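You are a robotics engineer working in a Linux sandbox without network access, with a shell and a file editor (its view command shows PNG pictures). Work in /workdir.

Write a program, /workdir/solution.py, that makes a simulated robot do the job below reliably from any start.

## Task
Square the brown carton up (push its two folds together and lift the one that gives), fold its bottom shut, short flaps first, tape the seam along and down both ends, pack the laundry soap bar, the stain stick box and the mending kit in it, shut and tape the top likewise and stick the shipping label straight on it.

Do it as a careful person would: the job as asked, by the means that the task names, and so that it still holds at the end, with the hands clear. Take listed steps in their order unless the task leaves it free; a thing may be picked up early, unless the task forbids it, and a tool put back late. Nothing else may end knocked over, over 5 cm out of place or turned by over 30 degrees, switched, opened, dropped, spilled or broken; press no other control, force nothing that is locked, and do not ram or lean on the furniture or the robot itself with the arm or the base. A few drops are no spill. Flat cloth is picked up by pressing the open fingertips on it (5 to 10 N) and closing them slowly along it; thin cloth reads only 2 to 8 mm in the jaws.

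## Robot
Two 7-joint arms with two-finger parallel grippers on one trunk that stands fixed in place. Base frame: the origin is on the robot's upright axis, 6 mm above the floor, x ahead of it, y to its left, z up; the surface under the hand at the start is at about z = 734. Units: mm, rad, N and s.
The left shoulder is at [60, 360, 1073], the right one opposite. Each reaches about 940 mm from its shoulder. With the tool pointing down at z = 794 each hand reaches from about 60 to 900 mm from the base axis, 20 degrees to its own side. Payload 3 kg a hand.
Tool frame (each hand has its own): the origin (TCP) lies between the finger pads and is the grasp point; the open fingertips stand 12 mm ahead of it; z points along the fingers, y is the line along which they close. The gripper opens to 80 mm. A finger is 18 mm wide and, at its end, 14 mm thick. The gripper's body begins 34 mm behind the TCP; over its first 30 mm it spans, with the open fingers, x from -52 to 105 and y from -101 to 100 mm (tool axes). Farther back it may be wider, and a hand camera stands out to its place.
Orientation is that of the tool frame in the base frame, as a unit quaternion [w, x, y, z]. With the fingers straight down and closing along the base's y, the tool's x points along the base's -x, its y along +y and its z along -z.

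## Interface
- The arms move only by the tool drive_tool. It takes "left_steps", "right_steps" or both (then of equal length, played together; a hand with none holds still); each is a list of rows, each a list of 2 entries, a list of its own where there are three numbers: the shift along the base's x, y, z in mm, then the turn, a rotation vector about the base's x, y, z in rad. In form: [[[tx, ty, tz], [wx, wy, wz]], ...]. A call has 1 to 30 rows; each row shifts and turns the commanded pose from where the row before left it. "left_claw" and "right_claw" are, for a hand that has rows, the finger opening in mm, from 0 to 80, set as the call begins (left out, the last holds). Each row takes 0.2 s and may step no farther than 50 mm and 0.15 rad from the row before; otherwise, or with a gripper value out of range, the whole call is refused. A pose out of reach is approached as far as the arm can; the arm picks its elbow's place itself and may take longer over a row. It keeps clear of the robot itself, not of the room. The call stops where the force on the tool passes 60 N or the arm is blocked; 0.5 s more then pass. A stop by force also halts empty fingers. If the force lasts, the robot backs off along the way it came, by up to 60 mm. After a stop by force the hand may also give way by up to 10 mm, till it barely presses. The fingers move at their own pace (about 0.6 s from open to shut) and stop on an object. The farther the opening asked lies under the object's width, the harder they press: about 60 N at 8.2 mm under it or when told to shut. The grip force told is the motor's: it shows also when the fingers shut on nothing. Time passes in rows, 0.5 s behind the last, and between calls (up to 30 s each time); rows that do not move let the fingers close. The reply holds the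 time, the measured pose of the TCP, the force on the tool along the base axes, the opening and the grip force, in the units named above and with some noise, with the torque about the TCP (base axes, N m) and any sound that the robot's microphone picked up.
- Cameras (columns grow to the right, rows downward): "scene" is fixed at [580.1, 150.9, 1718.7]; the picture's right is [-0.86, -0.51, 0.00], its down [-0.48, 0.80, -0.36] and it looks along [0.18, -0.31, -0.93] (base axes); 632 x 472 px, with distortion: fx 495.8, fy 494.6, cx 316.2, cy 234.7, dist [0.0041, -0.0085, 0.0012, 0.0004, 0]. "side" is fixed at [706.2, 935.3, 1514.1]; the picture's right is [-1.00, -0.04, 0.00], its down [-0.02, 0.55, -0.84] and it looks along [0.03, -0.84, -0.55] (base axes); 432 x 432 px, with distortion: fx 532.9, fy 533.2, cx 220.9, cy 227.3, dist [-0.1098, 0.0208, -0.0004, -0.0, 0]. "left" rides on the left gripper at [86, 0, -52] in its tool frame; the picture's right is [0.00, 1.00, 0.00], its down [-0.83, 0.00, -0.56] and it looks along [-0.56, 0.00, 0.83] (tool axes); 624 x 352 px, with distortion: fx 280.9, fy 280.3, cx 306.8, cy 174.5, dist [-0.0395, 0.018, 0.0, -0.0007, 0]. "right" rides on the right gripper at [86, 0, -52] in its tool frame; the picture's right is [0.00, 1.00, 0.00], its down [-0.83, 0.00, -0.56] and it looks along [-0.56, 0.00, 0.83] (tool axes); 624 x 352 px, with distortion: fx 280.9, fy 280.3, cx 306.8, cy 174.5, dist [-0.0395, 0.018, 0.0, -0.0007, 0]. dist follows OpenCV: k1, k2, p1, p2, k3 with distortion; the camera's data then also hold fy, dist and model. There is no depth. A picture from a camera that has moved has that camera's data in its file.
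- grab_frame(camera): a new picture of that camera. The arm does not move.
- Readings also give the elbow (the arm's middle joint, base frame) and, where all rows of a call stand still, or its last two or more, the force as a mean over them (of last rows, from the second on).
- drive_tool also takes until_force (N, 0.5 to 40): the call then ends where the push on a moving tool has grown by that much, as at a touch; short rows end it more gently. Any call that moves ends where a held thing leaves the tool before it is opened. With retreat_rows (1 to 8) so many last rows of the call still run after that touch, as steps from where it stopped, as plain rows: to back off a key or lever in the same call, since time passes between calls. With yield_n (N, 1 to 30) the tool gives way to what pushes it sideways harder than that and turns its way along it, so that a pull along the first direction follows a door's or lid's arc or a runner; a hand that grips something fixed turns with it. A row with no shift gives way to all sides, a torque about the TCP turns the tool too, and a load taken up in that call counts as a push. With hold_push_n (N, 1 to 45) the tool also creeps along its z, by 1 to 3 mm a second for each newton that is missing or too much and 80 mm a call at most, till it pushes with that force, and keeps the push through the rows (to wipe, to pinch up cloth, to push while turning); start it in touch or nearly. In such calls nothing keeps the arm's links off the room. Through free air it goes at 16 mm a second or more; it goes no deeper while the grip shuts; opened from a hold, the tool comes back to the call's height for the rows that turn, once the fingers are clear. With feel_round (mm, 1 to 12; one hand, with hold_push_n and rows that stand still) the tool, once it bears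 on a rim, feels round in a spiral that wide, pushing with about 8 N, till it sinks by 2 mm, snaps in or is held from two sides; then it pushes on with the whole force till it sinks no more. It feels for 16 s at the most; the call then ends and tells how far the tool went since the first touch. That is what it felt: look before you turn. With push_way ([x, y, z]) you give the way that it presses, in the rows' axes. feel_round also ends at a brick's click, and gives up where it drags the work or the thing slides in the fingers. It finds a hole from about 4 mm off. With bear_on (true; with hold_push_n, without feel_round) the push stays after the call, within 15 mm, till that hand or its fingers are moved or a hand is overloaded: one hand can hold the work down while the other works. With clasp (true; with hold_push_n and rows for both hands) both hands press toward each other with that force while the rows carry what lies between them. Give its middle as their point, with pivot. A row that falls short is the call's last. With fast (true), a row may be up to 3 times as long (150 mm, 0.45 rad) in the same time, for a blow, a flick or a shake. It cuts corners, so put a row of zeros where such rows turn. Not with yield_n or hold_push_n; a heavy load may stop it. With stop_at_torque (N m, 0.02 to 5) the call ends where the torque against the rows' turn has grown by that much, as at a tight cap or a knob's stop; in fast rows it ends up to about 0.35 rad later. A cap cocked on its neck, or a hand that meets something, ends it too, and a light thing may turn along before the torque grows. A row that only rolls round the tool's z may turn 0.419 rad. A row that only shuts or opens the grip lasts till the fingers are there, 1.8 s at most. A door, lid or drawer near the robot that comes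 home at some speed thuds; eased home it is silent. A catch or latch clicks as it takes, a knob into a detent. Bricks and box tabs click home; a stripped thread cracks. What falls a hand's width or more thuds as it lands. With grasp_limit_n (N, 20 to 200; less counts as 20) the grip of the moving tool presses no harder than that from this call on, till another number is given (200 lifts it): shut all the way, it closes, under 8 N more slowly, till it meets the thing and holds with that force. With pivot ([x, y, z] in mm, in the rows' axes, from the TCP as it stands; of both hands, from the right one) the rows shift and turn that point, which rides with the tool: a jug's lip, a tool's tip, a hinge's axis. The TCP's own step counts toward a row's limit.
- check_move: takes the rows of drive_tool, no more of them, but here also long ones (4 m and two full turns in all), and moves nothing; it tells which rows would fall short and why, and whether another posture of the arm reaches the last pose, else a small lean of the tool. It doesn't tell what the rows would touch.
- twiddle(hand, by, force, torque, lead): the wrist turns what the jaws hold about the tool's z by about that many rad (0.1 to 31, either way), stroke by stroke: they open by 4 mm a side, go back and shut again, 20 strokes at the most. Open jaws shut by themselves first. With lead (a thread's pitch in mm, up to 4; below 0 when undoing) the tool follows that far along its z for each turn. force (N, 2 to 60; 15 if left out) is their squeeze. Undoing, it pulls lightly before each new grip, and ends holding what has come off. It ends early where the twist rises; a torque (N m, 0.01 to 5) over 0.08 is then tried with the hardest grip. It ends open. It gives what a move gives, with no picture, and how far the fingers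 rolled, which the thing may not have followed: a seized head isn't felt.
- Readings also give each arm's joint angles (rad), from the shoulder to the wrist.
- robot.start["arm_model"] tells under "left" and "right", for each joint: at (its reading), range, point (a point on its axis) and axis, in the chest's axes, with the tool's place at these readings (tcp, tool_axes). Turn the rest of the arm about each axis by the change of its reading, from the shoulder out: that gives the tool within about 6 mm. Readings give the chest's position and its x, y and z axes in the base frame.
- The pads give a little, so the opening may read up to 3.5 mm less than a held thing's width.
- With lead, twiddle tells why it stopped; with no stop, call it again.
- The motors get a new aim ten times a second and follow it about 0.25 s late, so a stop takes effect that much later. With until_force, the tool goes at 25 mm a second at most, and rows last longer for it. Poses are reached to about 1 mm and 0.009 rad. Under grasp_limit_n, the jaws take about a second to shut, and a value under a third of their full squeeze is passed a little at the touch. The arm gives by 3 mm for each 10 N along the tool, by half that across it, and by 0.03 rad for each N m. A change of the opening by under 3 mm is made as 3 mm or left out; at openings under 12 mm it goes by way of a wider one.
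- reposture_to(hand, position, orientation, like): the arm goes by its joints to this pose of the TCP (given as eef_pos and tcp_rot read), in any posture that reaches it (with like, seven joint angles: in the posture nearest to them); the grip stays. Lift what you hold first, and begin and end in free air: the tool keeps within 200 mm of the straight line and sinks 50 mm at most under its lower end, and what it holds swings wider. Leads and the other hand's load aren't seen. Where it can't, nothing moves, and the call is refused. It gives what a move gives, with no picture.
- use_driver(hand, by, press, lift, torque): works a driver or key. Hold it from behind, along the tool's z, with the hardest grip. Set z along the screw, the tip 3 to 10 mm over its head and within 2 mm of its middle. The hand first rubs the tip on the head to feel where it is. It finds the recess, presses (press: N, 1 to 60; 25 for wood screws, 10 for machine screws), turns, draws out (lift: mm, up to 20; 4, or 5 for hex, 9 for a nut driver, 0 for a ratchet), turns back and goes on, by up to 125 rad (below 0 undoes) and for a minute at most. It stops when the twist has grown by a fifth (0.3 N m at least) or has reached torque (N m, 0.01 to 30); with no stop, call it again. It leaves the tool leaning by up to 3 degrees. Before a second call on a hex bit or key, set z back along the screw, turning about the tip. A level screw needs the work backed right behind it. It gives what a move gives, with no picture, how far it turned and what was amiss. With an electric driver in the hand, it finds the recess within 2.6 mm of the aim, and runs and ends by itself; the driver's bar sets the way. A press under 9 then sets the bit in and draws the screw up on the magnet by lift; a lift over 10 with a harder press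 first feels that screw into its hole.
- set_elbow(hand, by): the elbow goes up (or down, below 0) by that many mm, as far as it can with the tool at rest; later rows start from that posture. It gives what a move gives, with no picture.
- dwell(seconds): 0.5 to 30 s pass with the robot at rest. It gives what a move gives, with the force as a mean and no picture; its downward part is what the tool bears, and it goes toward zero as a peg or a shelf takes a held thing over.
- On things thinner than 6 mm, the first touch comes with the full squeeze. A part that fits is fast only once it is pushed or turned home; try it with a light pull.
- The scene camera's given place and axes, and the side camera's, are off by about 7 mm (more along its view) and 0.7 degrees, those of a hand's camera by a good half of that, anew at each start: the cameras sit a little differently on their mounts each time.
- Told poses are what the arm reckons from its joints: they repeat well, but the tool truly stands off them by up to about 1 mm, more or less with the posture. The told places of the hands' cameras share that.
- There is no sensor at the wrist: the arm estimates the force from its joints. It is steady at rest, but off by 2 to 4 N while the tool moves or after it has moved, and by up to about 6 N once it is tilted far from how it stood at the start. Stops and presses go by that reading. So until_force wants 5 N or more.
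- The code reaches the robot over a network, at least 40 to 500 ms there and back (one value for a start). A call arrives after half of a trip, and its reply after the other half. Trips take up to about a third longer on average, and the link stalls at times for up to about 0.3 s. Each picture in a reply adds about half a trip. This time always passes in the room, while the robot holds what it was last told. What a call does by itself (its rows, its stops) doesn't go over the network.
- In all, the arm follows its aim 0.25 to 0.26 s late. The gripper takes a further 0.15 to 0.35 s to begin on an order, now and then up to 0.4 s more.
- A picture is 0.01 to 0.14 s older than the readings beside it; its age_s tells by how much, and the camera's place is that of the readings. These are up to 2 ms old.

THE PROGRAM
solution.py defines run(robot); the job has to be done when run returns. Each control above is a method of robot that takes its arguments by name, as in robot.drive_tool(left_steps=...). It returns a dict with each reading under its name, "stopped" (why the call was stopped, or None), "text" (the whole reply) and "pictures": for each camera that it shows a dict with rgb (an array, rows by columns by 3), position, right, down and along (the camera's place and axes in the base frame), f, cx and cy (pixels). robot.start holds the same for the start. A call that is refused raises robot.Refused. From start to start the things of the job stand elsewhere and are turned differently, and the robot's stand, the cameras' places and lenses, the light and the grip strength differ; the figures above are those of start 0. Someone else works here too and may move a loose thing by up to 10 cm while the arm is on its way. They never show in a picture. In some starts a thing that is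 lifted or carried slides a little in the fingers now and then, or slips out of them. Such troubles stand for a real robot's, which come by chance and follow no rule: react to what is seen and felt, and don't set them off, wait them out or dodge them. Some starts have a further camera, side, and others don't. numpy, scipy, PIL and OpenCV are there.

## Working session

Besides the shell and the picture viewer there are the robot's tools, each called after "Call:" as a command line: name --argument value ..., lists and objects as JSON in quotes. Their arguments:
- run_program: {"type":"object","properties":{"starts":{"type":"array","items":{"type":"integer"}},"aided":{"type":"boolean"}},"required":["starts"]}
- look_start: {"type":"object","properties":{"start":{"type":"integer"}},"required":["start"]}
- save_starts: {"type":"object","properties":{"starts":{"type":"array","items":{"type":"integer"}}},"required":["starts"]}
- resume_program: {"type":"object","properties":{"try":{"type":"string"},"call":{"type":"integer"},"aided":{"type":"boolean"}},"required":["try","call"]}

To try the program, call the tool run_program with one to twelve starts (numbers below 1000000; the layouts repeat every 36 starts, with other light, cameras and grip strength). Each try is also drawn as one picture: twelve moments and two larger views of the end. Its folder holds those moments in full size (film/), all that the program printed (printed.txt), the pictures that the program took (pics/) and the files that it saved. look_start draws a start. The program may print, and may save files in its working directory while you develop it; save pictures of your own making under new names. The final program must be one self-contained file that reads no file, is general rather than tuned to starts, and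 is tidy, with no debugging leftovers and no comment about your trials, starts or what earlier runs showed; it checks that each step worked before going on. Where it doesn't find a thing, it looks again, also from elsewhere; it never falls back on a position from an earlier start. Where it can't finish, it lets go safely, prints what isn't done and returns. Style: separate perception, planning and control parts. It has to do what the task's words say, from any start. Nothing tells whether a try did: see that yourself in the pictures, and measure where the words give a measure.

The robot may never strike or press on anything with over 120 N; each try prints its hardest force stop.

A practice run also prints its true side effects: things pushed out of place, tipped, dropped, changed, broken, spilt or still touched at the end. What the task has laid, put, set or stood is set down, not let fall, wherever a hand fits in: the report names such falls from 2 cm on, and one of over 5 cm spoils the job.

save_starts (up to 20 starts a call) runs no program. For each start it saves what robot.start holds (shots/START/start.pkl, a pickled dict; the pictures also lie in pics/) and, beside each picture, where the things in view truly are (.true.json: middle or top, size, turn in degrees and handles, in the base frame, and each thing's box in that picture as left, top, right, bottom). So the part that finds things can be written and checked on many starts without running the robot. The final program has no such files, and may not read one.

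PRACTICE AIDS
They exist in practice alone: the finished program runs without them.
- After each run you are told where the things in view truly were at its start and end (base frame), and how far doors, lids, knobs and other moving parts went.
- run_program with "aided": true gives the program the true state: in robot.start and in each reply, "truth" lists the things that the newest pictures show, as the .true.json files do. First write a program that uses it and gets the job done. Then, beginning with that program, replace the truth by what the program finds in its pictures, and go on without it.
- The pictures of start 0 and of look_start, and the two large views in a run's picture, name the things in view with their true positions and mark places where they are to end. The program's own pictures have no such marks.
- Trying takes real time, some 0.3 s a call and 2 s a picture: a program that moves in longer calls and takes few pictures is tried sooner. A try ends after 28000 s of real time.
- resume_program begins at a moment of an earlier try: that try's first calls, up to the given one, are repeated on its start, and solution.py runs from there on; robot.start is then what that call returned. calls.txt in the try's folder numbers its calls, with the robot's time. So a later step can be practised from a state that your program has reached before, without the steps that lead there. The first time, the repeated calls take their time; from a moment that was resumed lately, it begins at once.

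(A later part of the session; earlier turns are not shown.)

```bash
cd /workdir && cat src/40_job.py
```

```text
# ----------------------------------------------------------------------------
# The job
# ----------------------------------------------------------------------------

def needed(plan, what):
    if plan is None:
        raise Failure(f"no way was found to {what}")
    return plan


def both(frame, pose_of, stations):
    return {hand: [frame @ pose_of(hand, station) for station in stations] for hand in HANDS}


class Job:
    def __init__(self, robot):
        self.scene = Scene()
        self.planner = Planner(robot.start, self.scene)
        self.arms = Arms(robot, self.planner)
        self.eyes = Eyes(robot, self.arms)
        self.gun_home = None
        self.packer = None
        self.inside = None

    @property
    def carton(self):
        return self.scene.poses[CARTON]

    def steps(self):
        return [("find the things", self.eyes.survey),
                ("square the carton up", self.square_up),
                ("stand it bottom up", self.stand_up),
                ("fold the bottom's short flaps", lambda: self.fold_short_flaps(OPEN_HEIGHT)),
                ("fold the bottom's long flaps", lambda: self.fold_long_flaps(OPEN_HEIGHT)),
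                ("tape the bottom", lambda: self.tape(OPEN_HEIGHT)),
                ("turn the carton over", self.turn_over),
                ("pack the goods", self.pack),
                ("fold the top's short flaps", lambda: self.fold_short_flaps(SHUT_HEIGHT)),
                ("fold the top's long flaps", lambda: self.fold_long_flaps(SHUT_HEIGHT)),
                ("tape the top", lambda: self.tape(SHUT_HEIGHT)),
                ("stick the label on", self.stick_label),
                ("put the tape gun back", self.return_gun)]

    # Sliding things along the table

    def drag(self, name, plan):
        """Presses on a thing and draws it to the place that the plan has chosen."""
        goal, (stroke,) = needed(plan, f"shift the {name}")
        arms, hand, start = self.arms, stroke.hand, stroke.poses[0]
        arms.travel(stroke, above=40)
        arms.go(hand, start + 3 * Z, step=8, rest=2)
        if arms.press(hand, {CARTON: 6, GUN: 12}.get(name, 4), 14):
            arms.go(hand, stroke.poses[-1] + (arms.aim[hand].p - start.p), step=10, twist=.06)
            self.scene.poses[name] = goal
        arms.shift([hand], 60 * Z, step=20)

    def lay_flat(self, name):
        """Lays a thing that has fallen on its usual face again."""
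        for _ in range(7):
            upright = self.scene.poses[name].R[2, 2]
            if upright > .5:
                return
            if upright > -.5:
                stroke = needed(self.planner.toppling(name), f"lay the {name} flat").strokes[0]
                self.arms.travel(stroke, above=70)
                self.arms.go(stroke.hand, *stroke.poses, stroke.poses[-1] + 70 * Z, step=12)
            elif plan := self.planner.gun_flipping():
                self.flip_gun(plan)
            else:
                self.drag(GUN, self.planner.dragging_gun())
            self.eyes.seek(name)
        raise Failure(f"the {name} could not be laid flat")

    def make_room(self):
        """Shifts the flat carton, and what else is in the way, till the hands fit beside its folds."""
        for _ in range(5):
            plan = self.planner.squaring([0 * X])
            if plan:
                return plan
            in_the_way, plan = self.planner.making_room()
            for name in in_the_way:
                if name == GUN:
                    self.move_gun(needed(self.planner.gun_aside(plan.strokes), "lay the tape gun aside").option)
                else:
                    self.drag(name, self.planner.dragging_aside(name, plan.strokes))
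                    self.eyes.seek(name)
            if not in_the_way:
                self.drag(CARTON, self.planner.dragging_carton(plan.option[0]))
            self.look_over_flat_carton()
        raise Failure("no room could be made beside the carton's folds")

    def look_over_flat_carton(self):
        views = [view for hand, y in zip(HANDS, (130, -270))
                 for view in self.eyes.look(self.carton(0, y, 0), {hand: (0, -25 * SIDE[hand])}, 66, 360)]
        self.eyes.update(views, CARTON, GUN, *GOODS)

    # Squaring

    def square_up(self):
        for _ in range(5):
            plan = self.make_room()
            self.arms.travel(*plan.strokes[1:3], above=110)
            if not self.eyes.update([self.eyes.snap(hand) for hand in HANDS], CARTON, GUN, *GOODS):
                self.open_out(*plan.option[1:])
                return self.set_creases(plan.option[1])
        raise Failure("the things round the carton do not stay put")

    def open_out(self, x, slide):
        """Pushes the folds together and lifts the right one till the walls stand upright."""
        def folds(angles, off=0.):
            return both(self.carton, lambda hand, angle: raising(x, angle, slide, off)[hand], angles)

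        self.arms.move({hand: [way[0] + 12 * Z] for hand, way in folds([2], 16).items()}, step=12)
        self.arms.move(folds([2], 16), step=4)
        self.arms.move(folds([2]), step=3)
        angles = np.linspace(4, 80, 30)
        for _ in range(3):
            with contextlib.suppress(Stopped):
                self.arms.move(folds(angles))
                return self.scene.set_carton(self.carton @ Pose(-Y * slide), Planner.TUBE)
            angles = angles[[pose.p[2] > self.arms.pose("right").p[2] - 6 for pose in folds(angles)["right"]]]
        raise Failure("the carton does not open")

    def set_creases(self, x):
        """Racks the opened tube past square, one way or the other, until it rests square."""
        arms, angle = self.arms, 80
        for hold, tolerance in ((60, 2), (90, 2.5), (120, 4), (120, 6)):
            arms.go("right", self.carton @ racking(x, angle), step=3, twist=.04)
            if angle < 90:
                self.rack_over(x, angle, hold)
            else:
                arms.go("right", *[self.carton @ racking(x, a) for a in np.linspace(angle, 90 - (angle - 90) * (hold - 90) / 30, 5)], step=8)
                arms.shift(["right"], 24 * Z, step=3)
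            arms.shift(["right"], 50 * Z, step=25)
            pose, angle = needed(fit_tube(self.eyes.round_carton(80), self.carton), "see the opened carton")
            self.scene.set_carton(pose, Planner.TUBE)
            if abs(angle - 90) < tolerance:
                return
            left, right = Stroke("left", [pose @ backing(x, angle, 14)], 36), Stroke("right", [pose @ racking(x, angle, 3, 6)])
            arms.travel(*([left, right] if angle < 90 else [right]), above=50)
            if angle < 90:
                arms.go("left", *left.poses, pose @ backing(x, angle, 2), step=6)
            arms.go("right", *right.poses, step=10)
        raise Failure("the carton does not stay square")

    def rack_over(self, x, angle, hold):
        arms, tube, angles = self.arms, self.carton, np.linspace(angle, 100, 9)
        arms.move({"left": [tube @ backing(x, a) for a in angles], "right": [tube @ racking(x, a) for a in angles]}, step=8)
        arms.go("left", *[arms.aim["left"] + tube.R @ away for away in (vec(0, 55, 110), vec(0, 165, 170))], step=25)
        arms.go("right", *[tube @ racking(x, a) for a in range(105, 136, 5)], step=10)
        arms.wait(hold)
        arms.go("right", *[tube @ racking(x, a, 6, 0) for a in range(130, 79, -5)], step=10)

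    # Turning the carton

    def tumble(self, plan, size):
        """Clasps the carton between the hands, gives it a quarter turn and sets it down."""
        goal, way, contact, roll = plan.option
        grip = Pose(contact, turn(Y * rad(roll)))
        resting = tumbling(self.carton, goal, size, way, 0)

        def clasp(middles, off):
            return {hand: [middle @ grip @ clasping(hand, size[1] / 2 + off) for middle in middles] for hand in HANDS}

        def squeeze():
            return (self.arms.force("left") - self.arms.force("right")) @ self.carton.R[:, 1] / 2

        self.arms.travel(*plan.strokes[1:3])
        self.arms.move(clasp(resting[:1], 6), step=6, rest=2)
        free = squeeze()
        for off in range(-5, -18, -2):
            self.arms.move(clasp(resting[:1], off), step=3, rest=2)
            if squeeze() - free > 6.5:
                break
        else:
            raise Failure("the hands do not get hold of the carton")
        self.arms.move(clasp(tumbling(self.carton, goal, size, way, 20), off), step=20, twist=.09)
        self.arms.move(clasp([resting[-1] + -1.5 * Z], off), step=3)
        self.arms.move(clasp([resting[-1] + -1.5 * Z], 22), step=5)
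        self.scene.set_carton(goal, size[::-1])

    def stand_up(self):
        self.tumble(needed(self.planner.standing_up(), "stand the carton up"), Planner.TUBE)
        self.scene.set_carton(self.carton @ flat(0, 0, 0, np.pi / 2), Planner.STANDING + FLAP * Z)
        self.eyes.measure_standing(OPEN_HEIGHT, (0, 0), (0, 0))

    def turn_over(self):
        plan = needed(self.planner.flipping(0), "turn the carton over")
        self.tumble(plan, Planner.STANDING)
        self.tumble(needed(self.planner.flipping(1, plan.option[1]), "turn the carton over"), Planner.STANDING[::-1])
        self.eyes.measure_standing(SHUT_HEIGHT, (0, 0), (0, 0))
        goal, self.packer = needed(self.planner.packing_place(), "reach into the carton").option
        self.swing_to(goal, SHUT_HEIGHT)
        self.eyes.measure_standing(SHUT_HEIGHT, (0, 0), (0, 0))

    def swing_to(self, goal, height):
        """Slides and turns the standing carton by one of its raised long flaps."""
        stroke = needed(self.planner.turning(goal, height), "turn the carton round").strokes[0]
        hand = stroke.hand
        self.arms.travel(stroke, above=55)
        self.arms.go(hand, stroke.poses[0], step=15)
        self.arms.jaws(hand, 0, limit=25)
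        self.arms.go(hand, *stroke.poses, step=18, twist=.1)
        self.arms.jaws(hand, 40)
        self.arms.shift([hand], 60 * Z, step=25)
        self.scene.poses[CARTON] = goal

    # Flaps

    def fold_short_flaps(self, height):
        """Bends each short flap far in, for as long as it takes to rest level."""
        arms, hands = self.arms, HANDS
        facing = {hand: self.planner.short_flap_facing(hand, self.carton) for hand in HANDS}

        def flaps(angles):
            return {hand: [self.carton @ on_short_flap(hand, facing[hand], height, angle) for angle in angles] for hand in hands}

        for bend, hold, least in ((155, 6, 88), (158, 10, 88), (162, 20, 87), (166, 40, 86)):
            arms.travel(*[Stroke(hand, way) for hand, way in flaps((-22, 90, 160)).items()], above=60)
            arms.move(flaps([-22]), step=20)
            arms.move(flaps(np.linspace(-10, bend, 22)))
            arms.wait(hold)
            arms.move(flaps(range(140, 49, -15)))
            arms.shift(hands, 90 * Z, step=25)
            views = self.eyes.measure_standing(height, (0, 0))[1]
            hands = [hand for hand in hands if short_flap_angle(views, self.carton, height, SIDE[hand]) < least]
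            if not hands:
                return
        raise Failure("the short flaps do not stay folded")

    def fold_long_flaps(self, height):
        def flaps(angles, radius=55):
            return both(self.carton, lambda hand, angle: on_long_flap(hand, height, angle, radius), angles)

        self.swing_to(needed(self.planner.taping_place(height), "tape the carton").option, height)
        self.eyes.measure_standing(height, (0, 0))
        self.arms.travel(*[Stroke(hand, way, 60) for hand, way in flaps((-28, 95), 65).items()])
        self.arms.move(flaps(range(-10, 31, 8), 62), rest=2)
        self.arms.move(flaps(np.linspace(38, 97, 9)), rest=2)
        self.arms.wait(15)
        self.arms.move(flaps(range(85, 9, -15)))
        self.arms.shift(HANDS, 60 * Z, step=25)
        if min(self.eyes.measure_standing(height, (50, 50))[0].long_flaps) < 30:
            raise Failure("the long flaps do not stay folded")

    # Tape

    def free_gun(self):
        """Draws the gun into the open if it cannot be gripped where it lies; gives the plan of the grip."""
        for _ in range(4):
            self.lay_flat(GUN)
            if plan := self.planner.gun_grip():
                return plan
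            self.drag(GUN, self.planner.dragging_gun())
            self.eyes.seek(GUN)
        raise Failure("the tape gun cannot be reached")

    def grip_gun(self):
        """Grips the gun by its handle; gives the hand's pose in the gun's frame."""
        for _ in range(5):
            plan = self.free_gun()
            self.arms.travel(plan.strokes[0])
            if self.eyes.update([self.eyes.snap("right")], GUN):
                self.gun_home = None
                continue
            grip = self.scene.poses[GUN] @ plan.option
            self.arms.go("right", grip + 45 * Z, grip, step=12)
            self.arms.jaws("right", 0)
            if 16 < self.arms.gap("right") < 28:
                self.gun_home = self.gun_home or self.scene.poses[GUN]
                return plan.option
            self.arms.jaws("right", 56)
            self.arms.shift(["right"], 90 * Z, step=20)
        raise Failure("the tape gun could not be gripped")

    def put_gun(self, place, hold):
        """Lays the gun down; tells whether it was in the fingers till then."""
        with contextlib.suppress(Slipped):
            if self.arms.holds("right"):
                self.arms.set_down(Stroke("right", [place @ hold], 56, carried(GUN_BALLS, hold.inverse())), GUN)
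                self.scene.poses[GUN] = place
                return True
        self.scene.poses[GUN] = flat(*self.arms.pose("right").p[:2], self.scene.table, place.yaw)
        return False

    def move_gun(self, place):
        hold = self.grip_gun()
        with contextlib.suppress(Slipped):
            self.arms.shift(["right"], 90 * Z, step=20)
        if not self.put_gun(place, hold):
            self.eyes.seek(GUN)
            self.free_gun()

    def flip_gun(self, plan):
        """Lifts the gun by its handle's end, so lightly that it swings down, and lays it on its other side."""
        arms, (raising_way, laying_way) = self.arms, gun_flip(self.scene.poses[GUN], *plan.option)
        arms.travel(plan.strokes[1], above=70)
        if not arms.go("right", raising_way[0], step=5, until_force=10):
            arms.jaws("right", 0, limit=20)
            with contextlib.suppress(Slipped):
                arms.go("right", *raising_way, step=18)
                arms.travel(Stroke("right", laying_way, 22, HANGING_GUN_BALLS), without=[GUN], twist=.09, open_jaws=False)
                arms.go("right", *laying_way, step=12, twist=.06)
            arms.jaws("right", 56)
            self.scene.poses[GUN] = plan.option[0]
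        arms.shift(["right"], 70 * Z, step=20)

    def tape(self, height):
        for _ in range(4):
            self.hold_flaps_shut(height)
            try:
                hold = self.grip_gun()
                with contextlib.suppress(Failure):
                    self.run_tape(height, hold)
                laid = self.put_gun(self.scene.poses[GUN] if height == OPEN_HEIGHT else self.gun_home, hold)
            finally:
                self.arms.shift(["left"], 90 * Z, step=15)
                self.scene.set_carton(self.carton, (2 * HALF_LONG, 2 * HALF_WIDE, height + 60))
            if not laid:
                self.eyes.seek(GUN)
                self.free_gun()
            if self.eyes.taped(height):
                return
        raise Failure("the tape does not cover the seam and both ends")

    def return_gun(self):
        for _ in range(4):
            if rows_between(self.scene.poses[GUN], self.gun_home, 20, .2) < 1:
                return
            self.move_gun(self.gun_home)
        raise Failure("the tape gun is not back in its place")

    def hold_flaps_shut(self, height):
        arms, top = self.arms, self.carton + Z * height
        arms.travel(Stroke("left", [top @ straddling(0), top @ steadying("left", 0)]), above=95)
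        arms.go("left", top @ straddling(10), step=10)
        arms.go("left", top @ straddling(-12), step=4, rest=2)
        self.scene.set_carton(self.carton, (2 * HALF_LONG, 2 * HALF_WIDE, height))

    def run_tape(self, height, hold):
        """Rolls the gun up the far end, along the seam and down the near end, feeling for each face, and cuts."""
        arms, top, offset = self.arms, self.carton + Z * height, np.zeros(3)

        def roll(stations, step=4):
            arms.heard = ""
            arms.go("right", *[top @ (gun_at(*station) + offset) @ hold for station in stations], step=step, twist=.05, rest=2)
            return arms.force("right") @ top.R

        def roll_till(sound, stations, what):
            for station in stations:
                roll([station])
                if sound in arms.heard:
                    return station
            raise Failure(what)

        arms.shift(["right"], 90 * Z, step=20)
        arms.travel(self.planner.tape_stroke(self.carton, height, hold), without=[GUN], twist=.11, open_jaws=False)
        roll(TAPE_APPROACH, 25)
        free = roll(TAPE_APPROACH[-1:])
        offset[0] = roll_till("rip", TAPE_PRESS, "the tape does not take")[0] - 4 - TAPE_UP[0][0]
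        offset[:] = 0, 0, np.clip((roll(TAPE_UP) - free)[2] - 11, -12, 12) / 2.2
        arms.go("left", top @ straddling(15), top @ (straddling(40) + 80 * Y), top @ steadying("left", 25), step=20)
        arms.go("left", top @ steadying("left", -9), step=5, rest=2)
        arms.raise_elbow("right")
        roll(TAPE_ALONG, 9)
        free = roll(TAPE_ROUND)
        offset[0] = np.clip((roll(TAPE_DOWN[:1]) - free)[0] + 9, -6, 8) / 1.3
        roll(TAPE_DOWN)
        roll_till("snap", TAPE_CUT, "the tape was not cut")
        roll(TAPE_LEAVE[:1])
        roll(TAPE_LEAVE[1:], 25)

    # Packing

    def pack(self):
        waiting = list(GOODS)
        for _ in range(25):
            for name in waiting:
                self.lay_flat(name)
            names = waiting[:-1] or waiting
            plans = {name: self.planner.good_grip(self.packer, name) for name in names}
            name = next((name for name in names if plans[name]), None)
            if name is None:
                self.drag(names[0], self.planner.dragging_free(self.packer, names[0]))
                self.eyes.seek(names[0])
            elif self.pack_good(name, plans[name], waiting):
                waiting.remove(name)
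                del self.scene.poses[name]
                if waiting:
                    self.gather([name for name in GOODS if name not in waiting])
            if not waiting:
                return
        raise Failure("not packed: " + ", ".join(waiting))

    def pack_good(self, name, plan, loose):
        """One attempt to bring a good into the carton; tells whether it then lies there."""
        arms, hand, (end, lean, play) = self.arms, self.packer, plan.option
        arms.travel(plan.strokes[0]._replace(gap=80))
        known = self.scene.poses[name]
        if self.eyes.update([self.eyes.snap(hand)], *loose):
            return False
        seen = self.scene.poses[name]
        pose, hold = flat(*seen.p, known.yaw + wrap(seen.yaw - known.yaw, np.pi) + end), holding_good(name, lean)
        load = carried(edge_balls(GOODS[name], 0), hold.inverse())
        way = [self.carton @ station for station in stowing(name, len(GOODS) - len(loose), hand)]
        stowed = False
        try:
            if not self.take_good(name, pose, pose @ hold, GOODS[name][1] + play):
                self.eyes.seek(name)
                return False
            arms.travel(Stroke(hand, way, GOODS[name][1], load), without=[name], twist=.11, open_jaws=False)
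            if self.eyes.hangs_well(hand, name, arms.pose(hand) @ hold.inverse()):
                stowed = self.stow(name, way)
        except (Slipped, Stopped):
            pass
        finally:
            with contextlib.suppress(Slipped):
                if arms.holds(hand):
                    arms.set_down(Stroke(hand, [pose @ hold], GOODS[name][1] + play, load), name)
        self.look_inside()
        if len(seen_in_carton(name, self.inside, self.carton)) or (stowed and name == SOAP):
            return True
        self.eyes.seek(name)
        return False

    def take_good(self, name, pose, grip, wide):
        """Grips a good, the boxes as lightly as the jaws allow, and lifts it; tells whether it is held."""
        arms, hand, width = self.arms, self.packer, GOODS[name][1]
        for kept in (.75, .75, 0):
            arms.go(hand, grip + 65 * Z, step=20, jaws={hand: wide})
            if name != SOAP:
                arms.open_in_step(hand, wide)
            arms.go(hand, grip + 24 * Z, step=20, rest=2, jaws={hand: wide})
            if arms.go(hand, grip, step=4, until_force=7) or not self.eyes.lies_between_fingers(hand, name, pose):
                break
            if name == SOAP:
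                arms.jaws(hand, width - 2.5)
            else:
                arms.grip_lightly(hand, width)
            least = max(kept * arms.squeeze(hand), .6)
            arms.go(hand, grip + 12 * Z, step=3, rest=5)
            if arms.squeeze(hand) >= least:
                arms.go(hand, grip + 45 * Z, step=10)
                return True
            arms.go(hand, grip + Z, step=4)
            arms.jaws(hand, wide)
        arms.go(hand, grip + 45 * Z, step=10)
        return False

    def stow(self, name, way):
        """Lets a good go in the carton; tells whether it was held all the way."""
        arms, hand = self.arms, self.packer
        try:
            with contextlib.suppress(Slipped):
                arms.go(hand, *way[:-1], step=10, rest=1)
                arms.go(hand, way[-1], step=3, until_force=7)
            held = arms.holds(hand)
            arms.jaws(hand, GOODS[name][1] + 7)
            return held
        finally:
            arms.go(hand, *[pose for pose in way[-2:1:-1] if pose.p[2] > arms.aim[hand].p[2]], way[2] + 60 * Z, step=12)

    def gather(self, packed):
        """Draws the goods toward the carton's middle till the short flaps can swing past them.

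        A closing finger draws a good along, while the hand's body at the end wall keeps the carton from following.
        """
        arms, hand = self.arms, self.packer
        for _ in range(4):
            edge = max((x for name in packed for x, _, _ in seen_in_carton(name, self.inside, self.carton)), key=abs, default=0)
            if abs(edge) <= 52:
                return
            way, gap = gathering(edge)
            way = [self.carton @ pose for pose in way]
            arms.travel(Stroke(hand, way, gap))
            arms.go(hand, *way, step=12, rest=2)
            if arms.press(hand, 4, 14):
                arms.jaws(hand, 13)
            arms.go(hand, arms.aim[hand] + 15 * Z, *way[-2::-1], step=12)
            self.look_inside()

    def look_inside(self):
        self.inside = needed(self.eyes.look(self.carton.p, {self.packer: (0, 30, -30)}, 84, 340) or None, "look into the carton")[0]

    # Label

    def stick_label(self):
        swing, slip = self.take_label()
        root = label_root(swing)
        self.lay_label([self.planner.label_spot() @ pose @ root @ (root @ slip).inverse() for pose in laying(swing)])
        self.smooth_label(self.eyes.laid_label() or self.planner.label_spot())
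        label = self.eyes.laid_label()
        if label is None or abs(wrap(label.yaw - self.carton.yaw, np.pi)) > rad(6):
            raise Failure("the label is not seen lying straight on the carton")

    def take_label(self):
        """Peels the label off and brings it over the carton; gives the hand's swing and the label's slip in it."""
        arms, spot = self.arms, self.planner.label_spot()
        for _ in range(4):
            self.eyes.seek(LABEL)
            swing, (stroke,) = needed(self.planner.labelling(), "take the label")
            peel = [self.scene.poses[LABEL] @ pose for pose in peeling(swing)]
            arms.travel(stroke)
            arms.go("left", peel[1], step=8)
            arms.jaws("left", 0, limit=25)
            with contextlib.suppress(Slipped):
                arms.go("left", *peel[2:], step=5)
                arms.travel(Stroke("left", [spot @ pose for pose in laying(swing)], 0, LABEL_BALLS), twist=.1, open_jaws=False)
                for azimuths in ((110, 90, 70), (70, 50)):
                    slip = held_label(arms.pose("left") @ label_root(swing), self.eyes.look(spot.p + 50 * Z, {"right": azimuths}, 60, 280))
                    if slip:
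                        return swing, slip
        raise Failure("the label could not be taken")

    def lay_label(self, way):
        """Lays the label, and holds the carton while the finger comes off the label's glue."""
        arms = self.arms
        arms.go("left", *way, step=4, rest=2)
        holding = self.planner.steadying_beside(arms.obstacles(["right"], [CARTON]))
        if holding:
            with contextlib.suppress(FellShort):
                arms.travel(*holding.strokes)
                arms.shift(["right"], -48 * Z, step=6, rest=2)
        arms.jaws("left", 14)
        arms.shift(["left"], -25 * way[-1].R[:, 2], step=4)
        arms.shift(["left"], self.carton.R @ vec(-25, 0, 20), step=5)
        arms.shift(HANDS, 50 * Z, step=15)

    def smooth_label(self, label):
        arms, (stroke,) = self.arms, needed(self.planner.smoothing(label), "press the label down").strokes
        arms.travel(stroke, above=45)
        for pose in stroke.poses:
            arms.go(stroke.hand, pose + 25 * Z, step=20)
            arms.go(stroke.hand, pose + -5 * Z, step=6, rest=3)
            arms.go(stroke.hand, pose + 25 * Z, step=20)

    def withdraw(self):
        self.arms.park()


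def run(robot):
    job = Job(robot)
    steps = job.steps()
    for done, (_, step) in enumerate(steps):
        try:
            step()
        except (Failure, robot.Refused) as trouble:
            print(f"Stopped: {trouble}. Not done: " + "; ".join(name for name, _ in steps[done:]) + ".")
            break
    job.withdraw()
```

```bash
cd /workdir && sed -i 's/ toppling//' dev/trace.txt && cat src/30_control.py
```

```text
# ----------------------------------------------------------------------------
# Control: moving the arms, and pointing their cameras
# ----------------------------------------------------------------------------

class Stopped(Failure):
    """A move was stopped by force."""


class FellShort(Failure):
    """A hand did not get to its goal."""


class Slipped(Failure):
    """A held thing left the fingers."""


def along(way, part):
    place = part * (len(way) - 1)
    k = min(int(place), len(way) - 2)
    return way[k].toward(way[k + 1], place - k)


def rows_between(start, goal, step, twist):
    return max(np.linalg.norm(goal.p - start.p) / step, np.linalg.norm(rotvec(goal.R @ start.R.T)) / twist)


class Arms:
    """Drives the hands through poses and keeps the latest readings."""

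    STIFFNESS = 3.

    def __init__(self, robot, planner):
        self.robot, self.planner, self.scene = robot, planner, planner.scene
        self.reading = robot.start
        self.aim = {hand: self.pose(hand) for hand in HANDS}
        self.heard = ""

    def pose(self, hand):
        w, x, y, z = self.reading[hand + "_tcp_rot"]
        return Pose(self.reading[hand + "_eef_pos"], Rotation.from_quat((x, y, z, w)).as_matrix())

    def force(self, hand):
        return vec(*self.reading[hand + "_force"])

    def joints(self, hand):
        return vec(*self.reading[hand + "_joint angles"])

    def gap(self, hand):
        return self.reading[hand + "_finger_gap"]

    def squeeze(self, hand):
        """The grip's force; a small one is read several times, as it is hardly above the noise."""
        forces = [self.reading[hand + "_grasp_force"]]
        while np.mean(forces) < 3 and len(forces) < 7:
            self.wait(.5)
            forces.append(self.reading[hand + "_grasp_force"])
        return np.mean(forces)

    def holds(self, hand):
        return 10 < self.gap(hand) < 70 and self.squeeze(hand) > .45

    def idle(self):
        """The hands that neither hold nor press anything."""
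        return [hand for hand in HANDS if self.reading[hand + "_grasp_force"] < 3 and np.linalg.norm(self.force(hand)) < 9]

    def _note(self, reading):
        self.reading = reading
        self.heard += " ".join(line for line in reading["text"].splitlines() if line.startswith("heard"))

    def _on_aim(self, hand):
        return rows_between(self.pose(hand), self.aim[hand], 7 + .7 * np.linalg.norm(self.force(hand)), .12) < 1

    def move(self, ways, step=45., twist=.14, rest=0, jaws=None, **options):
        """Takes the hands together through their poses; tells whether until_force ended the move."""
        passed = {hand: [self.pose(hand) if "until_force" in options else self.aim[hand]] for hand in ways}
        for goals in zip(*ways.values()):
            count = max(rows_between(passed[hand][-1], goal, step, twist) for hand, goal in zip(ways, goals))
            parts = np.linspace(0, 1, max(int(np.ceil(count - 1e-3)), 1) + 1)[1:]
            for hand, goal in zip(ways, goals):
                passed[hand] += [passed[hand][-1].toward(goal, part) for part in parts]
        rows = {hand: [[(b.p - a.p).tolist(), rotvec(b.R @ a.R.T).tolist()] for a, b in zip(poses, poses[1:])]
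                + [[[0, 0, 0], [0, 0, 0]]] * rest for hand, poses in passed.items()}
        options.update({hand + "_claw": float(gap) for hand, gap in (jaws or {}).items()})
        for first in range(0, max(map(len, rows.values())), 30):
            self._note(self.robot.drive_tool(**{hand + "_steps": rows[hand][first:first + 30] for hand in ways}, **options))
            self.aim.update({hand: poses[:first + 31][-1] for hand, poses in passed.items()})
            reason = self.reading["stopped"]
            if reason:
                self.aim.update({hand: self.pose(hand) for hand in HANDS})
                if "left the tool" in reason:
                    raise Slipped(reason)
                if "until_force" not in options:
                    raise Stopped(reason)
                return True
            if not all(map(self._on_aim, ways)):
                self.aim.update({hand: self.pose(hand) for hand in ways})
                if "out of reach" in self.reading["text"]:
                    raise FellShort("a hand fell short of its goal")
        return False

    def go(self, hand, *poses, **options):
        return self.move({hand: poses}, **options)

    def shift(self, hands, by, **options):
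        return self.move({hand: [self.aim[hand] + by] for hand in hands}, **options)

    def jaws(self, hand, gap, limit=200):
        self.go(hand, self.aim[hand], jaws={hand: gap}, rest=2, grasp_limit_n=limit)

    def _exact_gap(self, hand):
        """Short moves of the jaws are whole millimetres, so how they are rounded tells the gap finely."""
        gap = self.gap(hand)
        for move, doubt in ((5, .18), (-5, .09), (5, .045), (-5, .02)):
            self.jaws(hand, gap + move - .5)
            moved = round(self.gap(hand) - gap)
            gap += moved + (-doubt if moved == move else doubt)
        return gap

    def open_in_step(self, hand, wide):
        """Long moves of the jaws end anywhere: repeats them till the gap lies just over a whole millimetre."""
        for _ in range(40):
            if abs(wrap(self.gap(hand) - .22, 1)) < .28 and abs(wrap(self._exact_gap(hand) - .22, 1)) < .095:
                return
            for opening in (76, 14, wide):
                self.jaws(hand, opening)

    def grip_lightly(self, hand, width):
        """Centres a box between the jaws and closes them by less than the millimetre that brings the full squeeze."""
        for play in (2.6, 1.6, .6, .6):
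            self.jaws(hand, width + play)
            askew = play == 1.6 and self.squeeze(hand) > 1
            self.jaws(hand, width + 7)
            if askew:
                return
        self.jaws(hand, width + wrap(self._exact_gap(hand) - .56, 1))

    def raise_elbow(self, hand):
        """Brings an elbow that has swung aside back up, where it leaves the wrist its range."""
        if abs(self.joints(hand)[2]) > .9:
            with contextlib.suppress(self.robot.Refused):
                self._note(self.robot.set_elbow(hand=hand, by=200))

    def wait(self, seconds):
        for _ in range(int(np.ceil(seconds / 30))):
            self._note(self.robot.dwell(seconds=max(seconds / np.ceil(seconds / 30), .5)))

    def press(self, hand, force, reach):
        """Goes down in small steps, from just above a thing, until it bears that force."""
        free, start = self.force(hand)[2], self.aim[hand].p[2]
        while self.force(hand)[2] - free < force:
            if start - self.aim[hand].p[2] >= reach:
                return False
            self.shift([hand], -Z * max((force + free - self.force(hand)[2]) / self.STIFFNESS, .7), rest=2)
        return True

    def _reposture(self, hand, pose, joints):
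        x, y, z, w = Rotation.from_matrix(pose.R).as_quat()
        with contextlib.suppress(self.robot.Refused):
            self._note(self.robot.reposture_to(hand=hand, position=pose.p.tolist(), orientation=[w, x, y, z], like=joints.tolist()))
            self.aim[hand] = self.pose(hand)

    def obstacles(self, moving, without=()):
        """The things on the table and the hands that stand still."""
        shapes = (((-55, -101, -260), (60, 101, -37)), ((0, -20, -90), (114, 20, -50)), ((-9, -55, -40), (9, 55, 12)))
        return self.scene.obstacles(*without) + [Box(self.aim[hand], *shape) for hand in HANDS if hand not in moving for shape in shapes]

    def _cross(self, strokes, without, twist, jaws):
        """Follows the planned routes, and then takes the planned postures where there is room to."""
        obstacles = self.obstacles(strokes, without)
        routes = {hand: self.planner.route(stroke, self.aim[hand], self.joints(hand), obstacles) for hand, stroke in strokes.items()}
        count = max(sum(rows_between(a, b, 42, .93 * twist) for a, b in zip(way, way[1:])) for way, _ in routes.values())
        parts = np.linspace(0, 1, int(count) + 2)
        self.move({hand: [along(way, part) for part in parts] for hand, (way, _) in routes.items()}, 49, 1.06 * twist, jaws=jaws)
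        for hand, (way, wanted) in routes.items():
            joints = self.joints(hand)
            if np.abs(joints - wanted).max() > .5 and self.planner.can_swing(strokes[hand], joints, wanted, self.obstacles([hand], without)):
                self._reposture(hand, way[-1], wanted)

    def travel(self, *strokes, above=0., without=(), twist=.14, open_jaws=True):
        """Takes hands through free air to the start of their strokes, or that far above it; an idle hand makes way."""
        strokes = {stroke.hand: stroke._replace(poses=[stroke.poses[0] + Z * above, *stroke.poses]) for stroke in strokes}
        for hand in self.idle():
            if np.linalg.norm(self.aim[hand].p - self.parking(hand).poses[0].p) > 30:
                strokes.setdefault(hand, self.parking(hand))
        try:
            self._cross(strokes, without, twist, {hand: stroke.gap for hand, stroke in strokes.items() if open_jaws})
        except FellShort:
            for hand, stroke in strokes.items():
                self._cross({hand: stroke._replace(poses=self.parking(hand).poses)}, without, twist, {})
            for hand, stroke in strokes.items():
                self._cross({hand: stroke}, without, twist, {})
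        goals = {hand: stroke.poses[:1] for hand, stroke in strokes.items()}
        self.move(goals, 30, rest=2)
        astray = {hand: self.pose(hand) for hand in goals if rows_between(self.pose(hand), self.aim[hand], 2, .02) > 1}
        if astray:
            self.aim.update(astray)
            self.move(goals, rest=1)

    def set_down(self, stroke, name):
        """Puts the held thing down at the stroke's pose and opens the jaws to the stroke's gap."""
        self.travel(stroke, above=50, without=[name], twist=.11, open_jaws=False)
        self.go(stroke.hand, stroke.poses[0] + 14 * Z, step=12, rest=1)
        self.go(stroke.hand, stroke.poses[0] + -1 * Z, step=3, until_force=14)
        self.jaws(stroke.hand, stroke.gap)
        self.shift([stroke.hand], 90 * Z, step=25)

    def parking(self, hand):
        return Stroke(hand, [Pose((380, {"left": 460, "right": -600}[hand], self.scene.table + 330), DOWN)])

    def park(self):
        self.travel(*map(self.parking, HANDS))


class Eyes:
    """Keeps the scene up to date from the hands' cameras."""

    def __init__(self, robot, arms):
        self.robot, self.arms, self.planner, self.scene = robot, arms, arms.planner, arms.scene
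        self.mounts = {hand: np.zeros(6) for hand in HANDS}
        self.chromas = {hand: [] for hand in HANDS}
        self.doubted = Pose(0 * X)

    def snap(self, hand):
        picture = self.robot.grab_frame(camera=hand)["pictures"][hand]
        chroma, chromas = table_chroma(picture["rgb"]), self.chromas[hand]
        if chroma is not None and len(chromas) < len(SURVEY):
            chromas.append(chroma)
        return View(picture, self.mounts[hand], self.arms.gap(hand), np.mean(chromas or [TABLE_CHROMA], 0))

    def look(self, target, azimuths, pitch, distance):
        """Views of the target; azimuths names the hands, each with its ways of looking, best first."""
        obstacles = self.arms.obstacles([*azimuths, *self.arms.idle()])
        strokes = [self.planner.viewpoint(hand, target, ways, pitch, distance, obstacles) for hand, ways in azimuths.items()]
        strokes = [stroke for stroke in strokes if stroke]
        if strokes:
            self.arms.travel(*strokes)
        return [self.snap(stroke.hand) for stroke in strokes]

    def survey(self):
        """Finds the table and the things on it, and learns how the cameras sit on their mounts."""
        scene, views = self.scene, []
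        for x, spread, yaw, tilt in SURVEY:
            rotations = {hand: turn(-Z * SIDE[hand] * rad(yaw)) @ turn(Y * rad(tilt)) @ DOWN for hand in HANDS}
            middle = scene.poses[CARTON].p[1] - 70 if CARTON in scene.poses else -150
            self.arms.travel(*[Stroke(hand, [Pose((x, middle + SIDE[hand] * spread, scene.table + 300), rotations[hand])]) for hand in HANDS])
            views += map(self.snap, HANDS)
            if CARTON not in scene.poses:
                scene.poses.update((CARTON, pose) for pose in (find_flat_carton([view], scene.table) for view in views[-2:]) if pose)
        if CARTON not in scene.poses:
            raise Failure("the carton was not found")
        self._take_stock(views, 12)
        scene.table = self._touch_table(views)
        self._take_stock(views, .3)
        for name in (GUN, LABEL, *GOODS):
            if name not in scene.poses:
                self.seek(name)

    def _take_stock(self, views, height_doubt):
        scene = self.scene
        scene.poses[CARTON] = calibrate(views, list(self.mounts.values()), scene.poses[CARTON], scene.table, height_doubt)
        scene.table = scene.poses[CARTON].p[2]
        scene.top = find_table_top(views, scene.table)
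        if scene.top is None:
            raise Failure("the table was not found")
        for name in (BOARD, GUN, LABEL, *GOODS):
            found = find_board(views, scene.table) if name == BOARD else find(name, views, scene.table, scene.in_the_open)
            if found:
                scene.poses[name] = found

    def _touch_table(self, views):
        plan = self.planner.table_touch(lambda points: ground_map(views, "table", points).min() > .6)
        if plan is None:
            raise Failure("no bare spot of the table is in reach")
        hand = plan.strokes[0].hand
        self.arms.travel(plan.strokes[0], above=35)
        self.arms.shift([hand], -22 * Z, step=6, rest=1)
        if not self.arms.shift([hand], -35 * Z, step=2.5, until_force=6):
            raise Failure("the table was not felt")
        height = self.arms.pose(hand).p[2] - FINGERTIP
        self.arms.shift([hand], 60 * Z, step=20)
        return height

    def update(self, views, *names):
        """Takes the things' places from the views; tells whether any has moved."""
        moved = False
        for name in names:
            known = self.scene.poses[name]
            if in_sight(name, known, views):
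                found = track(name, known, views) or find(name, views, self.scene.table, self.scene.in_the_open)
                if found:
                    self.scene.poses[name] = found
                else:
                    self.seek(name)
                moved |= not found or np.linalg.norm(found.p - known.p) > 7 or abs(wrap(found.yaw - known.yaw, np.pi)) > .12
        return moved

    def lies_between_fingers(self, hand, name, pose):
        """Whether a good still lies at that pose; a doubt that the view from above has since refuted is not raised again."""
        seen, fill = close_up(name, pose, self.snap(hand), lifted=False)
        if (fill > .3 and rows_between(seen, pose, 8, .1) < 1) or rows_between(self.doubted, pose, 3, .03) < 1:
            return True
        self.doubted = pose
        return False

    def hangs_well(self, hand, name, pose):
        seen, fill = close_up(name, pose, self.snap(hand), lifted=True)
        return fill < .5 or rows_between(seen, pose, 22, .5) < 1

    def seek(self, name):
        """Looks for a thing from one place after another; one that may have fallen is then looked at from more sides."""
        scene, hand = self.scene, "right" if name in (GUN, CARTON) else "left"
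        middle = scene.poses[name].p if name in scene.poses else scene.poses[CARTON].p + Y * SIDE[hand] * 300
        for shift, azimuth, pitch, distance in SEARCH:
            views = self.look(vec(*middle[:2] + shift, scene.table), {hand: (azimuth, azimuth / 2, 0)}, pitch, distance)
            found = (find_fallen if name in FALLEN else find)(name, views, scene.table, scene.in_the_open)
            if found and name in FALLEN:
                for side in (1, -1):
                    views += self.look(found.p, {hand: side * vec(60, 40, 80, 20)}, 52, 330)
                found = find_fallen(name, views, scene.table, scene.in_the_open)
            if found:
                scene.poses[name] = found
                return
        raise Failure(f"the {name} was not found")

    def round_carton(self, height):
        """A view of the carton from each hand's side."""
        return self.look(self.scene.poses[CARTON].p + Z * height, {"left": (-50, -35, -65), "right": (50, 35, 65)}, 48, 430)

    def measure_standing(self, height, long_flaps=(), short_flaps=()):
        """Updates the standing carton's place from new views; the flaps' angles are as expected."""
        for _ in range(2):
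            views = self.round_carton(height / 2 + 30)
            found = fit_standing(views, self.scene.poses[CARTON], height, long_flaps, short_flaps)
            if found:
                top = height + FLAP * cos(min(found.long_flaps, default=90))
                self.scene.set_carton(found.pose, (2 * HALF_LONG, 2 * HALF_WIDE, top))
                return found, views
        raise Failure("the carton does not stand as it should")

    def laid_label(self):
        return laid_label(self.measure_standing(SHUT_HEIGHT)[1], self.scene.poses[CARTON])

    def taped(self, height):
        """Whether tape shows all along the seam and down both ends."""
        views = self.measure_standing(height)[1]
        carton = self.scene.poses[CARTON]
        for end in (-1, 1):
            azimuths = np.degrees(carton.yaw) + 90 * (1 + end) - end * vec(0, 20, 40)
            views += self.look(carton(end * HALF_LONG, 0, height - 25), {"right": azimuths}, 56, 210)
        return min(tape_cover(views, carton, height)) > .8
```

```bash
cd /workdir && cat src/00_head.py src/20_poses.py
```

```text
"""Erect a flat carton, tape its bottom, pack three goods, tape its top and label it.

Parts: measures, perception (hand cameras), planning (reach and clearance),
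control (arm motion) and the job itself. Units are mm, N, s and rad; angles
in tables of poses are degrees.
"""
import contextlib
import itertools
from collections import namedtuple

import cv2
import numpy as np
from scipy.optimize import least_squares
from scipy.spatial.transform import Rotation

X, Y, Z = np.eye(3)
HANDS = ("left", "right")
SIDE = {"left": 1, "right": -1}
rad = np.radians


class Failure(Exception):
    """A step of the job cannot be done."""


def vec(*values):
    return np.array(values, float)


def unit(v):
    return np.asarray(v, float) / np.linalg.norm(v)


def turn(rotvec):
    return cv2.Rodrigues(np.asarray(rotvec, float))[0]


def rotvec(matrix):
    return Rotation.from_matrix(matrix).as_rotvec()


def wrap(angle, period=2 * np.pi):
    return (angle + period / 2) % period - period / 2


def axes(z, x):
    """The rotation with that z axis whose x axis is nearest to x."""
    z = unit(z)
    x = unit(x - z * np.dot(x, z))
    return np.c_[x, np.cross(z, x), z]


class Pose:
    """A place p and a rotation R; calling it maps local points to its parent's frame."""

    def __init__(self, p, R=np.eye(3)):
        self.p, self.R = np.asarray(p, float), R

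    def __call__(self, *point):
        return self.p + np.asarray(point[0] if len(point) == 1 else point, float) @ self.R.T

    def __matmul__(self, other):
        return Pose(self(other.p), self.R @ other.R)

    def __add__(self, shift):
        return Pose(self.p + shift, self.R)

    def local(self, point):
        return (np.asarray(point, float) - self.p) @ self.R

    def inverse(self):
        return Pose(-self.p @ self.R, self.R.T)

    def toward(self, other, part):
        return Pose(self.p + part * (other.p - self.p), turn(part * rotvec(other.R @ self.R.T)) @ self.R)

    @property
    def yaw(self):
        return np.arctan2(self.R[1, 0], self.R[0, 0])


def flat(x, y, z, yaw):
    return Pose((x, y, z), turn(Z * yaw))


def block(x, y, z):
    """The corners of the box with those three ranges."""
    return np.array(list(itertools.product(x, y, z)), float)


def drum(x, y, radius, heights):
    angles = np.linspace(0, 2 * np.pi, 28, endpoint=False)
    return np.array([(x + radius * np.cos(a), y + radius * np.sin(a), z) for a in angles for z in heights])


# ----------------------------------------------------------------------------
# Measures of the hand and of the things
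# ----------------------------------------------------------------------------

DOWN = axes(-Z, -X)
FINGERTIP = 12
CAMERA = Pose((86, 0, -52), np.c_[Y, unit((-.8275, 0, -.5615)), unit((-.5615, 0, .8275))])

CARTON, GUN, LABEL, BOARD = "carton", "tape gun", "shipping label", "instruction board"
SOAP, STICK, KIT = "laundry soap bar", "stain stick box", "mending kit"
GOODS = {STICK: vec(100, 36, 36), SOAP: vec(95, 50, 34), KIT: vec(85, 52, 28)}

# The standing carton's frame lies on the table under its middle, x along the seam.
HALF_LONG, HALF_WIDE, OPEN_HEIGHT, SHUT_HEIGHT, FLAP = 124, 89, 189, 105.5, 85
# The flat carton's frame lies under the middle of its lower long wall, y toward the left fold.
LEFT_FOLD, RIGHT_FOLD, HALF_TUBE = 120, -290, 136.5

# The gun's frame lies on the table under its middle, x toward its head.
GUN_GRASP, GUN_ROLLER, GUN_HUB = vec(-40, -18, 29), vec(141, -50, 29), vec(39, 9, 54)

# The label's frame lies on the table under its middle, x from its free end to the feeder.
LABEL_LONG, LABEL_WIDE, FEEDER_HEIGHT = 114, 76, 75



# ----------------------------------------------------------------------------
# Planning I: the hands' poses for each step, in the frame of the thing handled
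# ----------------------------------------------------------------------------

def sin(degrees):
    return np.sin(rad(degrees))


def cos(degrees):
    return np.cos(rad(degrees))


def tip(point, z, x):
    """The tool's pose with the middle between its fingertips at that point."""
    return Pose(point - FINGERTIP * unit(z), axes(z, x))


def at_left_fold(x, y, z, lean):
    """The edges of both fingertips at a point of the left fold."""
    outward = vec(0, cos(lean), -sin(lean))
    return tip(vec(x, y, z) + 9 * outward, vec(0, -sin(lean), -cos(lean)), outward)


def at_right_fold(x, y, z, lean):
    """The open hand over the carton, the pad edge of its outer finger at a point of the right fold."""
    return tip(vec(x, y + 40 * cos(lean), z + 40 * sin(lean)), vec(0, sin(lean), -cos(lean)), -X)


def raising(x, angle, slide, off=0.):
    """Both hands on the folds with the end walls at that angle; the carton slides right as it opens."""
    squeeze = np.interp(angle, (2, 15, 30), (10, 6, 2))
    lean = np.clip(angle - 50, 8, 30)
    height = np.interp(angle, (6, 15), (1, 2.5)) + 17 * sin(lean)
    inward, up = squeeze * unit((240 + 170 * cos(angle), 170 * sin(angle)))
    shift = -Y * slide * np.interp(angle, (15, 50), (0, 1))
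    left = at_left_fold(x, LEFT_FOLD - squeeze + 3 * sin(angle) ** 4 - max(height - 8, 0) * cos(angle), height, lean)
    right = at_right_fold(x, -120 - 170 * cos(angle) - 4 * sin(angle) + inward,
                          2 + 170 * sin(angle) - .7 * up + 4 * sin(angle) ** 4, 15)
    return {"left": left + shift + off * Y, "right": right + shift + off * -Y}


def racking(x, angle, off=0., clear=None):
    """The right hand hooked over the tube's upper right corner, its inner finger pressing on top or clear of it."""
    press = np.interp(angle, (70, 85, 100, 112, 135), (6, 17, 17, 10, 6)) if clear is None else -clear
    return at_right_fold(x, -123 - 170 * cos(angle) - off, 8 + 170 * sin(angle) - press, 3)


def backing(x, angle, off=0.):
    """The left hand as a stop for the tube's foot, giving way to the wall that comes over it."""
    return raising(x, min(angle, 80), 0, off)["left"] + Y * np.interp(angle, (83, 100), (0, 26))


def clasping(hand, half):
    """Flat fingertips on the face at that distance along y, the camera toward z."""
    return tip(Y * SIDE[hand] * half, -Y * SIDE[hand], Z)


def tumbling(start, goal, size, way, lift):
    """The poses of a box's middle during a quarter turn about its y axis, just above the table."""
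    return [start.toward(goal, part) @ Pose(Z * (lift + (size[2] * cos(90 * part) + size[0] * sin(90 * part)) / 2),
                                            turn(Y * way * part * np.pi / 2)) for part in np.linspace(0, 1, 7)]


def on_short_flap(hand, facing, height, angle):
    """The open hand beyond the carton's end, its inner finger on the short flap."""
    radius = np.interp(angle, (-25, 0, 90), (64, 58, 42))
    x = 122 - radius * sin(angle) + 9 * cos(angle) + 47
    z = height - 6 + radius * cos(angle) + 4 * sin(angle)
    return tip(vec(SIDE[hand] * x, -12 * facing, z), vec(0, facing * sin(12), -cos(12)), Y * facing)


def on_long_flap(hand, height, angle, radius=55, lean=25):
    side = SIDE[hand]
    outward, normal = vec(0, side * cos(lean), -sin(lean)), vec(0, side * cos(angle), sin(angle))
    point = vec(0, side * (85 - radius * sin(angle)), height - 3 + radius * cos(angle))
    return tip(point + normal * (4 + 8 * abs(normal @ outward)), vec(0, -side * sin(lean), -cos(lean)), outward)


def pinching_flap(side, facing, height):
    return tip(vec(0, side * 87, height + 57), -Z, X * facing)


def straddling(z):
    """The open hand with a finger on each long flap, near the seam's near end."""
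    return tip(vec(-85, 0, z), vec(sin(12), 0, -cos(12)), -X)


def steadying(hand, z, lean=14):
    """The open hand on the long flap of its own side, leaning out of the seam's way."""
    side = SIDE[hand]
    return tip(vec(-20, side * 73, z - 2 + 9 * sin(lean)), vec(0, -side * sin(lean), -cos(lean)), side * Y)


def holding_gun(back, lean):
    return Pose(GUN_GRASP - back * X, axes(vec(sin(lean), 0, -cos(lean)), -X))


def swinging_gun(angle, facing, lean, side=1):
    """The fingers on the handle's end, raised by that angle about the gun's head; side is -1 with the plate up."""
    return Pose((155 - 293 * cos(angle), -18 * side, 293 * sin(angle)), axes(vec(sin(lean), 0, -cos(lean)), facing * X))


def gun_flip(gun, place, facing, lean):
    """The ways by which a gun lying plate up is raised till it hangs, and laid at the place on its other side."""
    raising_way = [flat(*gun.p[:2], place.p[2], gun.yaw) @ swinging_gun(angle, facing, lean, -1) for angle in np.linspace(6, 66, 7)]
    laying_way = [place @ swinging_gun(angle, -facing, min(.6 * angle, 42)) for angle in np.linspace(90, 6.2, 9)]
    return raising_way + [raising_way[-1] + 85 * Z], [laying_way[0] + 60 * Z] + laying_way


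def gun_at(x, z, tilt, y=0.):
    """The gun with its roller at that point, its handle tilted from upright toward the near end."""
    rotation = turn(-Y * rad(tilt)) @ np.c_[-Z, X, -Y]
    return Pose(vec(x, y, z) - rotation @ GUN_ROLLER, rotation)


# The roller's way: x, height over the shut top, the gun's tilt and, where it is off the seam, y.
# The approach lays the gun's side plate against the long wall, which undoes any sag of the gun in the fingers.
TAPE_APPROACH = [(80, -45, 0, -210), (80, -45, 0, -119), (158, -45, 0, -135), (158, -45, 0), (147, -45, 0)]
TAPE_PRESS = [(x, -45, 0) for x in range(136, 113, -2)]
TAPE_UP = [(125, -45, 0), (125, -5, 0), (127, 3, 10), (124, 7, 20), (115, 7, 25), (86, 7, 25)]
TAPE_ALONG = [(-20, 7, 40), (-120, 7, 40)]
TAPE_ROUND = [(-135, 7, 41), (-141, 1, 42), (-140, -6, 43)]
TAPE_DOWN = [(-129, -7, 45), (-128, -19, 51), (-128, -30, 55), (-128, -47, 56)]
TAPE_CUT = [(-130, -47, tilt) for tilt in (41, 37, 33, 29)]
TAPE_LEAVE = [(-160, -35, 38), (-165, -20, 32), (-165, -20, 32, -140), (-60, -20, 20, -210)]


def pinching_label(x, z, slope, swing):
    """The fingers on the faces of the label's sloping end, the hand swung aside in that end's plane."""
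    return tip(vec(x, 0, z), vec(cos(slope), 0, -sin(slope)) * cos(swing) + Y * sin(swing), Y)


def peeling(swing):
    way = [(-85, 14), (-37, 8.5), (-37, 18), (-42, 48), (-57, 98)]
    return [pinching_label(x - 6 * abs(sin(swing)), FEEDER_HEIGHT + z, 30, swing) for x, z in way]


def label_root(swing):
    """Where the label's pinched end joins its body, in the tool's frame."""
    return pinching_label(-17, 0, 0, swing).inverse()


def laying(swing):
    """The label's far edge touches down first; the hand then swings about that edge."""
    way = [(48, 35, 25), (48, 35, -3), (35, 40, 0), (25, 47, 0), (15, 55, 0), (7, 60, 0), (1, 62, 0)]
    return [pinching_label(LABEL_LONG / 2 - 80 * cos(rise) - 17 * cos(slope), 80 * sin(rise) + 17 * sin(slope) + up,
                           slope, swing) for rise, slope, up in way]


STOW_LEAN = 20


def holding_good(name, lean):
    """The hand on a good that reaches out under the camera, as near its middle as the carton's wall allows."""
    length, _, height = GOODS[name]
    tilt = STOW_LEAN - lean
    overhang, depth = (22, 0) if name == SOAP else ((35 - (height - 5) * sin(tilt)) / cos(tilt), 5)
    return Pose((overhang - length / 2, 0, height - depth), axes(vec(-sin(lean), 0, -cos(lean)), X))


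def eyeing_good(name):
    """The hand over a good, turned as for the grip and tilted so that its camera looks down on it."""
    return tip(vec(-45, 0, GOODS[name][2] + 90), vec(sin(20), 0, -cos(20)), X)


def in_carton(x, roll, z, lean=STOW_LEAN):
    """The hand in the open carton; it leans toward its camera to fit between the long walls."""
    y = 38 if z > 200 else 34 + .7 * lean
    return Pose((x, y, z), turn(-Y * rad(roll)) @ axes(vec(0, sin(lean), -cos(lean)), -Y))


def stowing(name, count, hand):
    """The hand's way down to where it lets a good go after count others.

    The goods keep to the middle, out of the short flaps' way: the second is brought up to the first from the
    side, and the third lies on both.
    """
    first = {STICK: [(15, 12, 130), (21, 12, 88), (21, 12, 41)], SOAP: [(13, 10, 130), (18, 10, 88), (18, 10, 44)]}
    second = [(-9, 0, 150), (-29, -16, 76), (-20, -5, 61)]
    third = [(-8, 0, 130), (-4, 0, 88), (-4, 0, 68)]
    (entry, roll, _), *_ = inside = (first.get(name), second, third)[count]
    way = [(entry, roll, z) for z in (265, 205, 187)] + inside
    return [in_carton(SIDE[hand] * x, SIDE[hand] * roll, z) for x, roll, z in way]


def gathering(edge):
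    """The hand's way down to just above a good whose outer edge lies at that x, and the jaws' gap that reaches it."""
    x = np.sign(edge) * 18
    return [in_carton(x / 2, 0, z) for z in (265, 205, 187, 130)] + [in_carton(x, 0, 63, 12)], min(2 * abs(edge) - 72, 80)


def pressing(point, yaw, slant=0 * X):
    return tip(point, slant - Z, -vec(cos(yaw), sin(yaw), 0))


def toppling(top, way, yaw, slant):
    """The fingertips sweep through the top of a thing that stands on a narrow face."""
    return [pressing(top + reach * way, yaw, slant) for reach in (-62, 22)]


# Both hands' first looks: x, half the distance between the hands, their turn inward and their tilt.
SURVEY = [(400, 270, 0, 0), (520, 240, 45, 12), (640, 210, 85, 0)]
# Looks for a missing thing: the shift from where it is expected, azimuth, pitch and distance.
SEARCH = [((0, 0), 0, 70, 330), ((0, 0), -50, 60, 380), ((0, 0), 50, 60, 380), ((-150, 0), 0, 85, 420),
          ((0, 200), 0, 70, 420), ((0, -200), 0, 70, 420), ((150, 0), -20, 60, 420)]


def viewing(target, azimuth, pitch, distance):
    along = vec(cos(azimuth) * cos(pitch), sin(azimuth) * cos(pitch), -sin(pitch))
    return Pose(target - distance * along, axes(along, vec(-sin(azimuth), cos(azimuth), 0))) @ CAMERA.inverse()
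```

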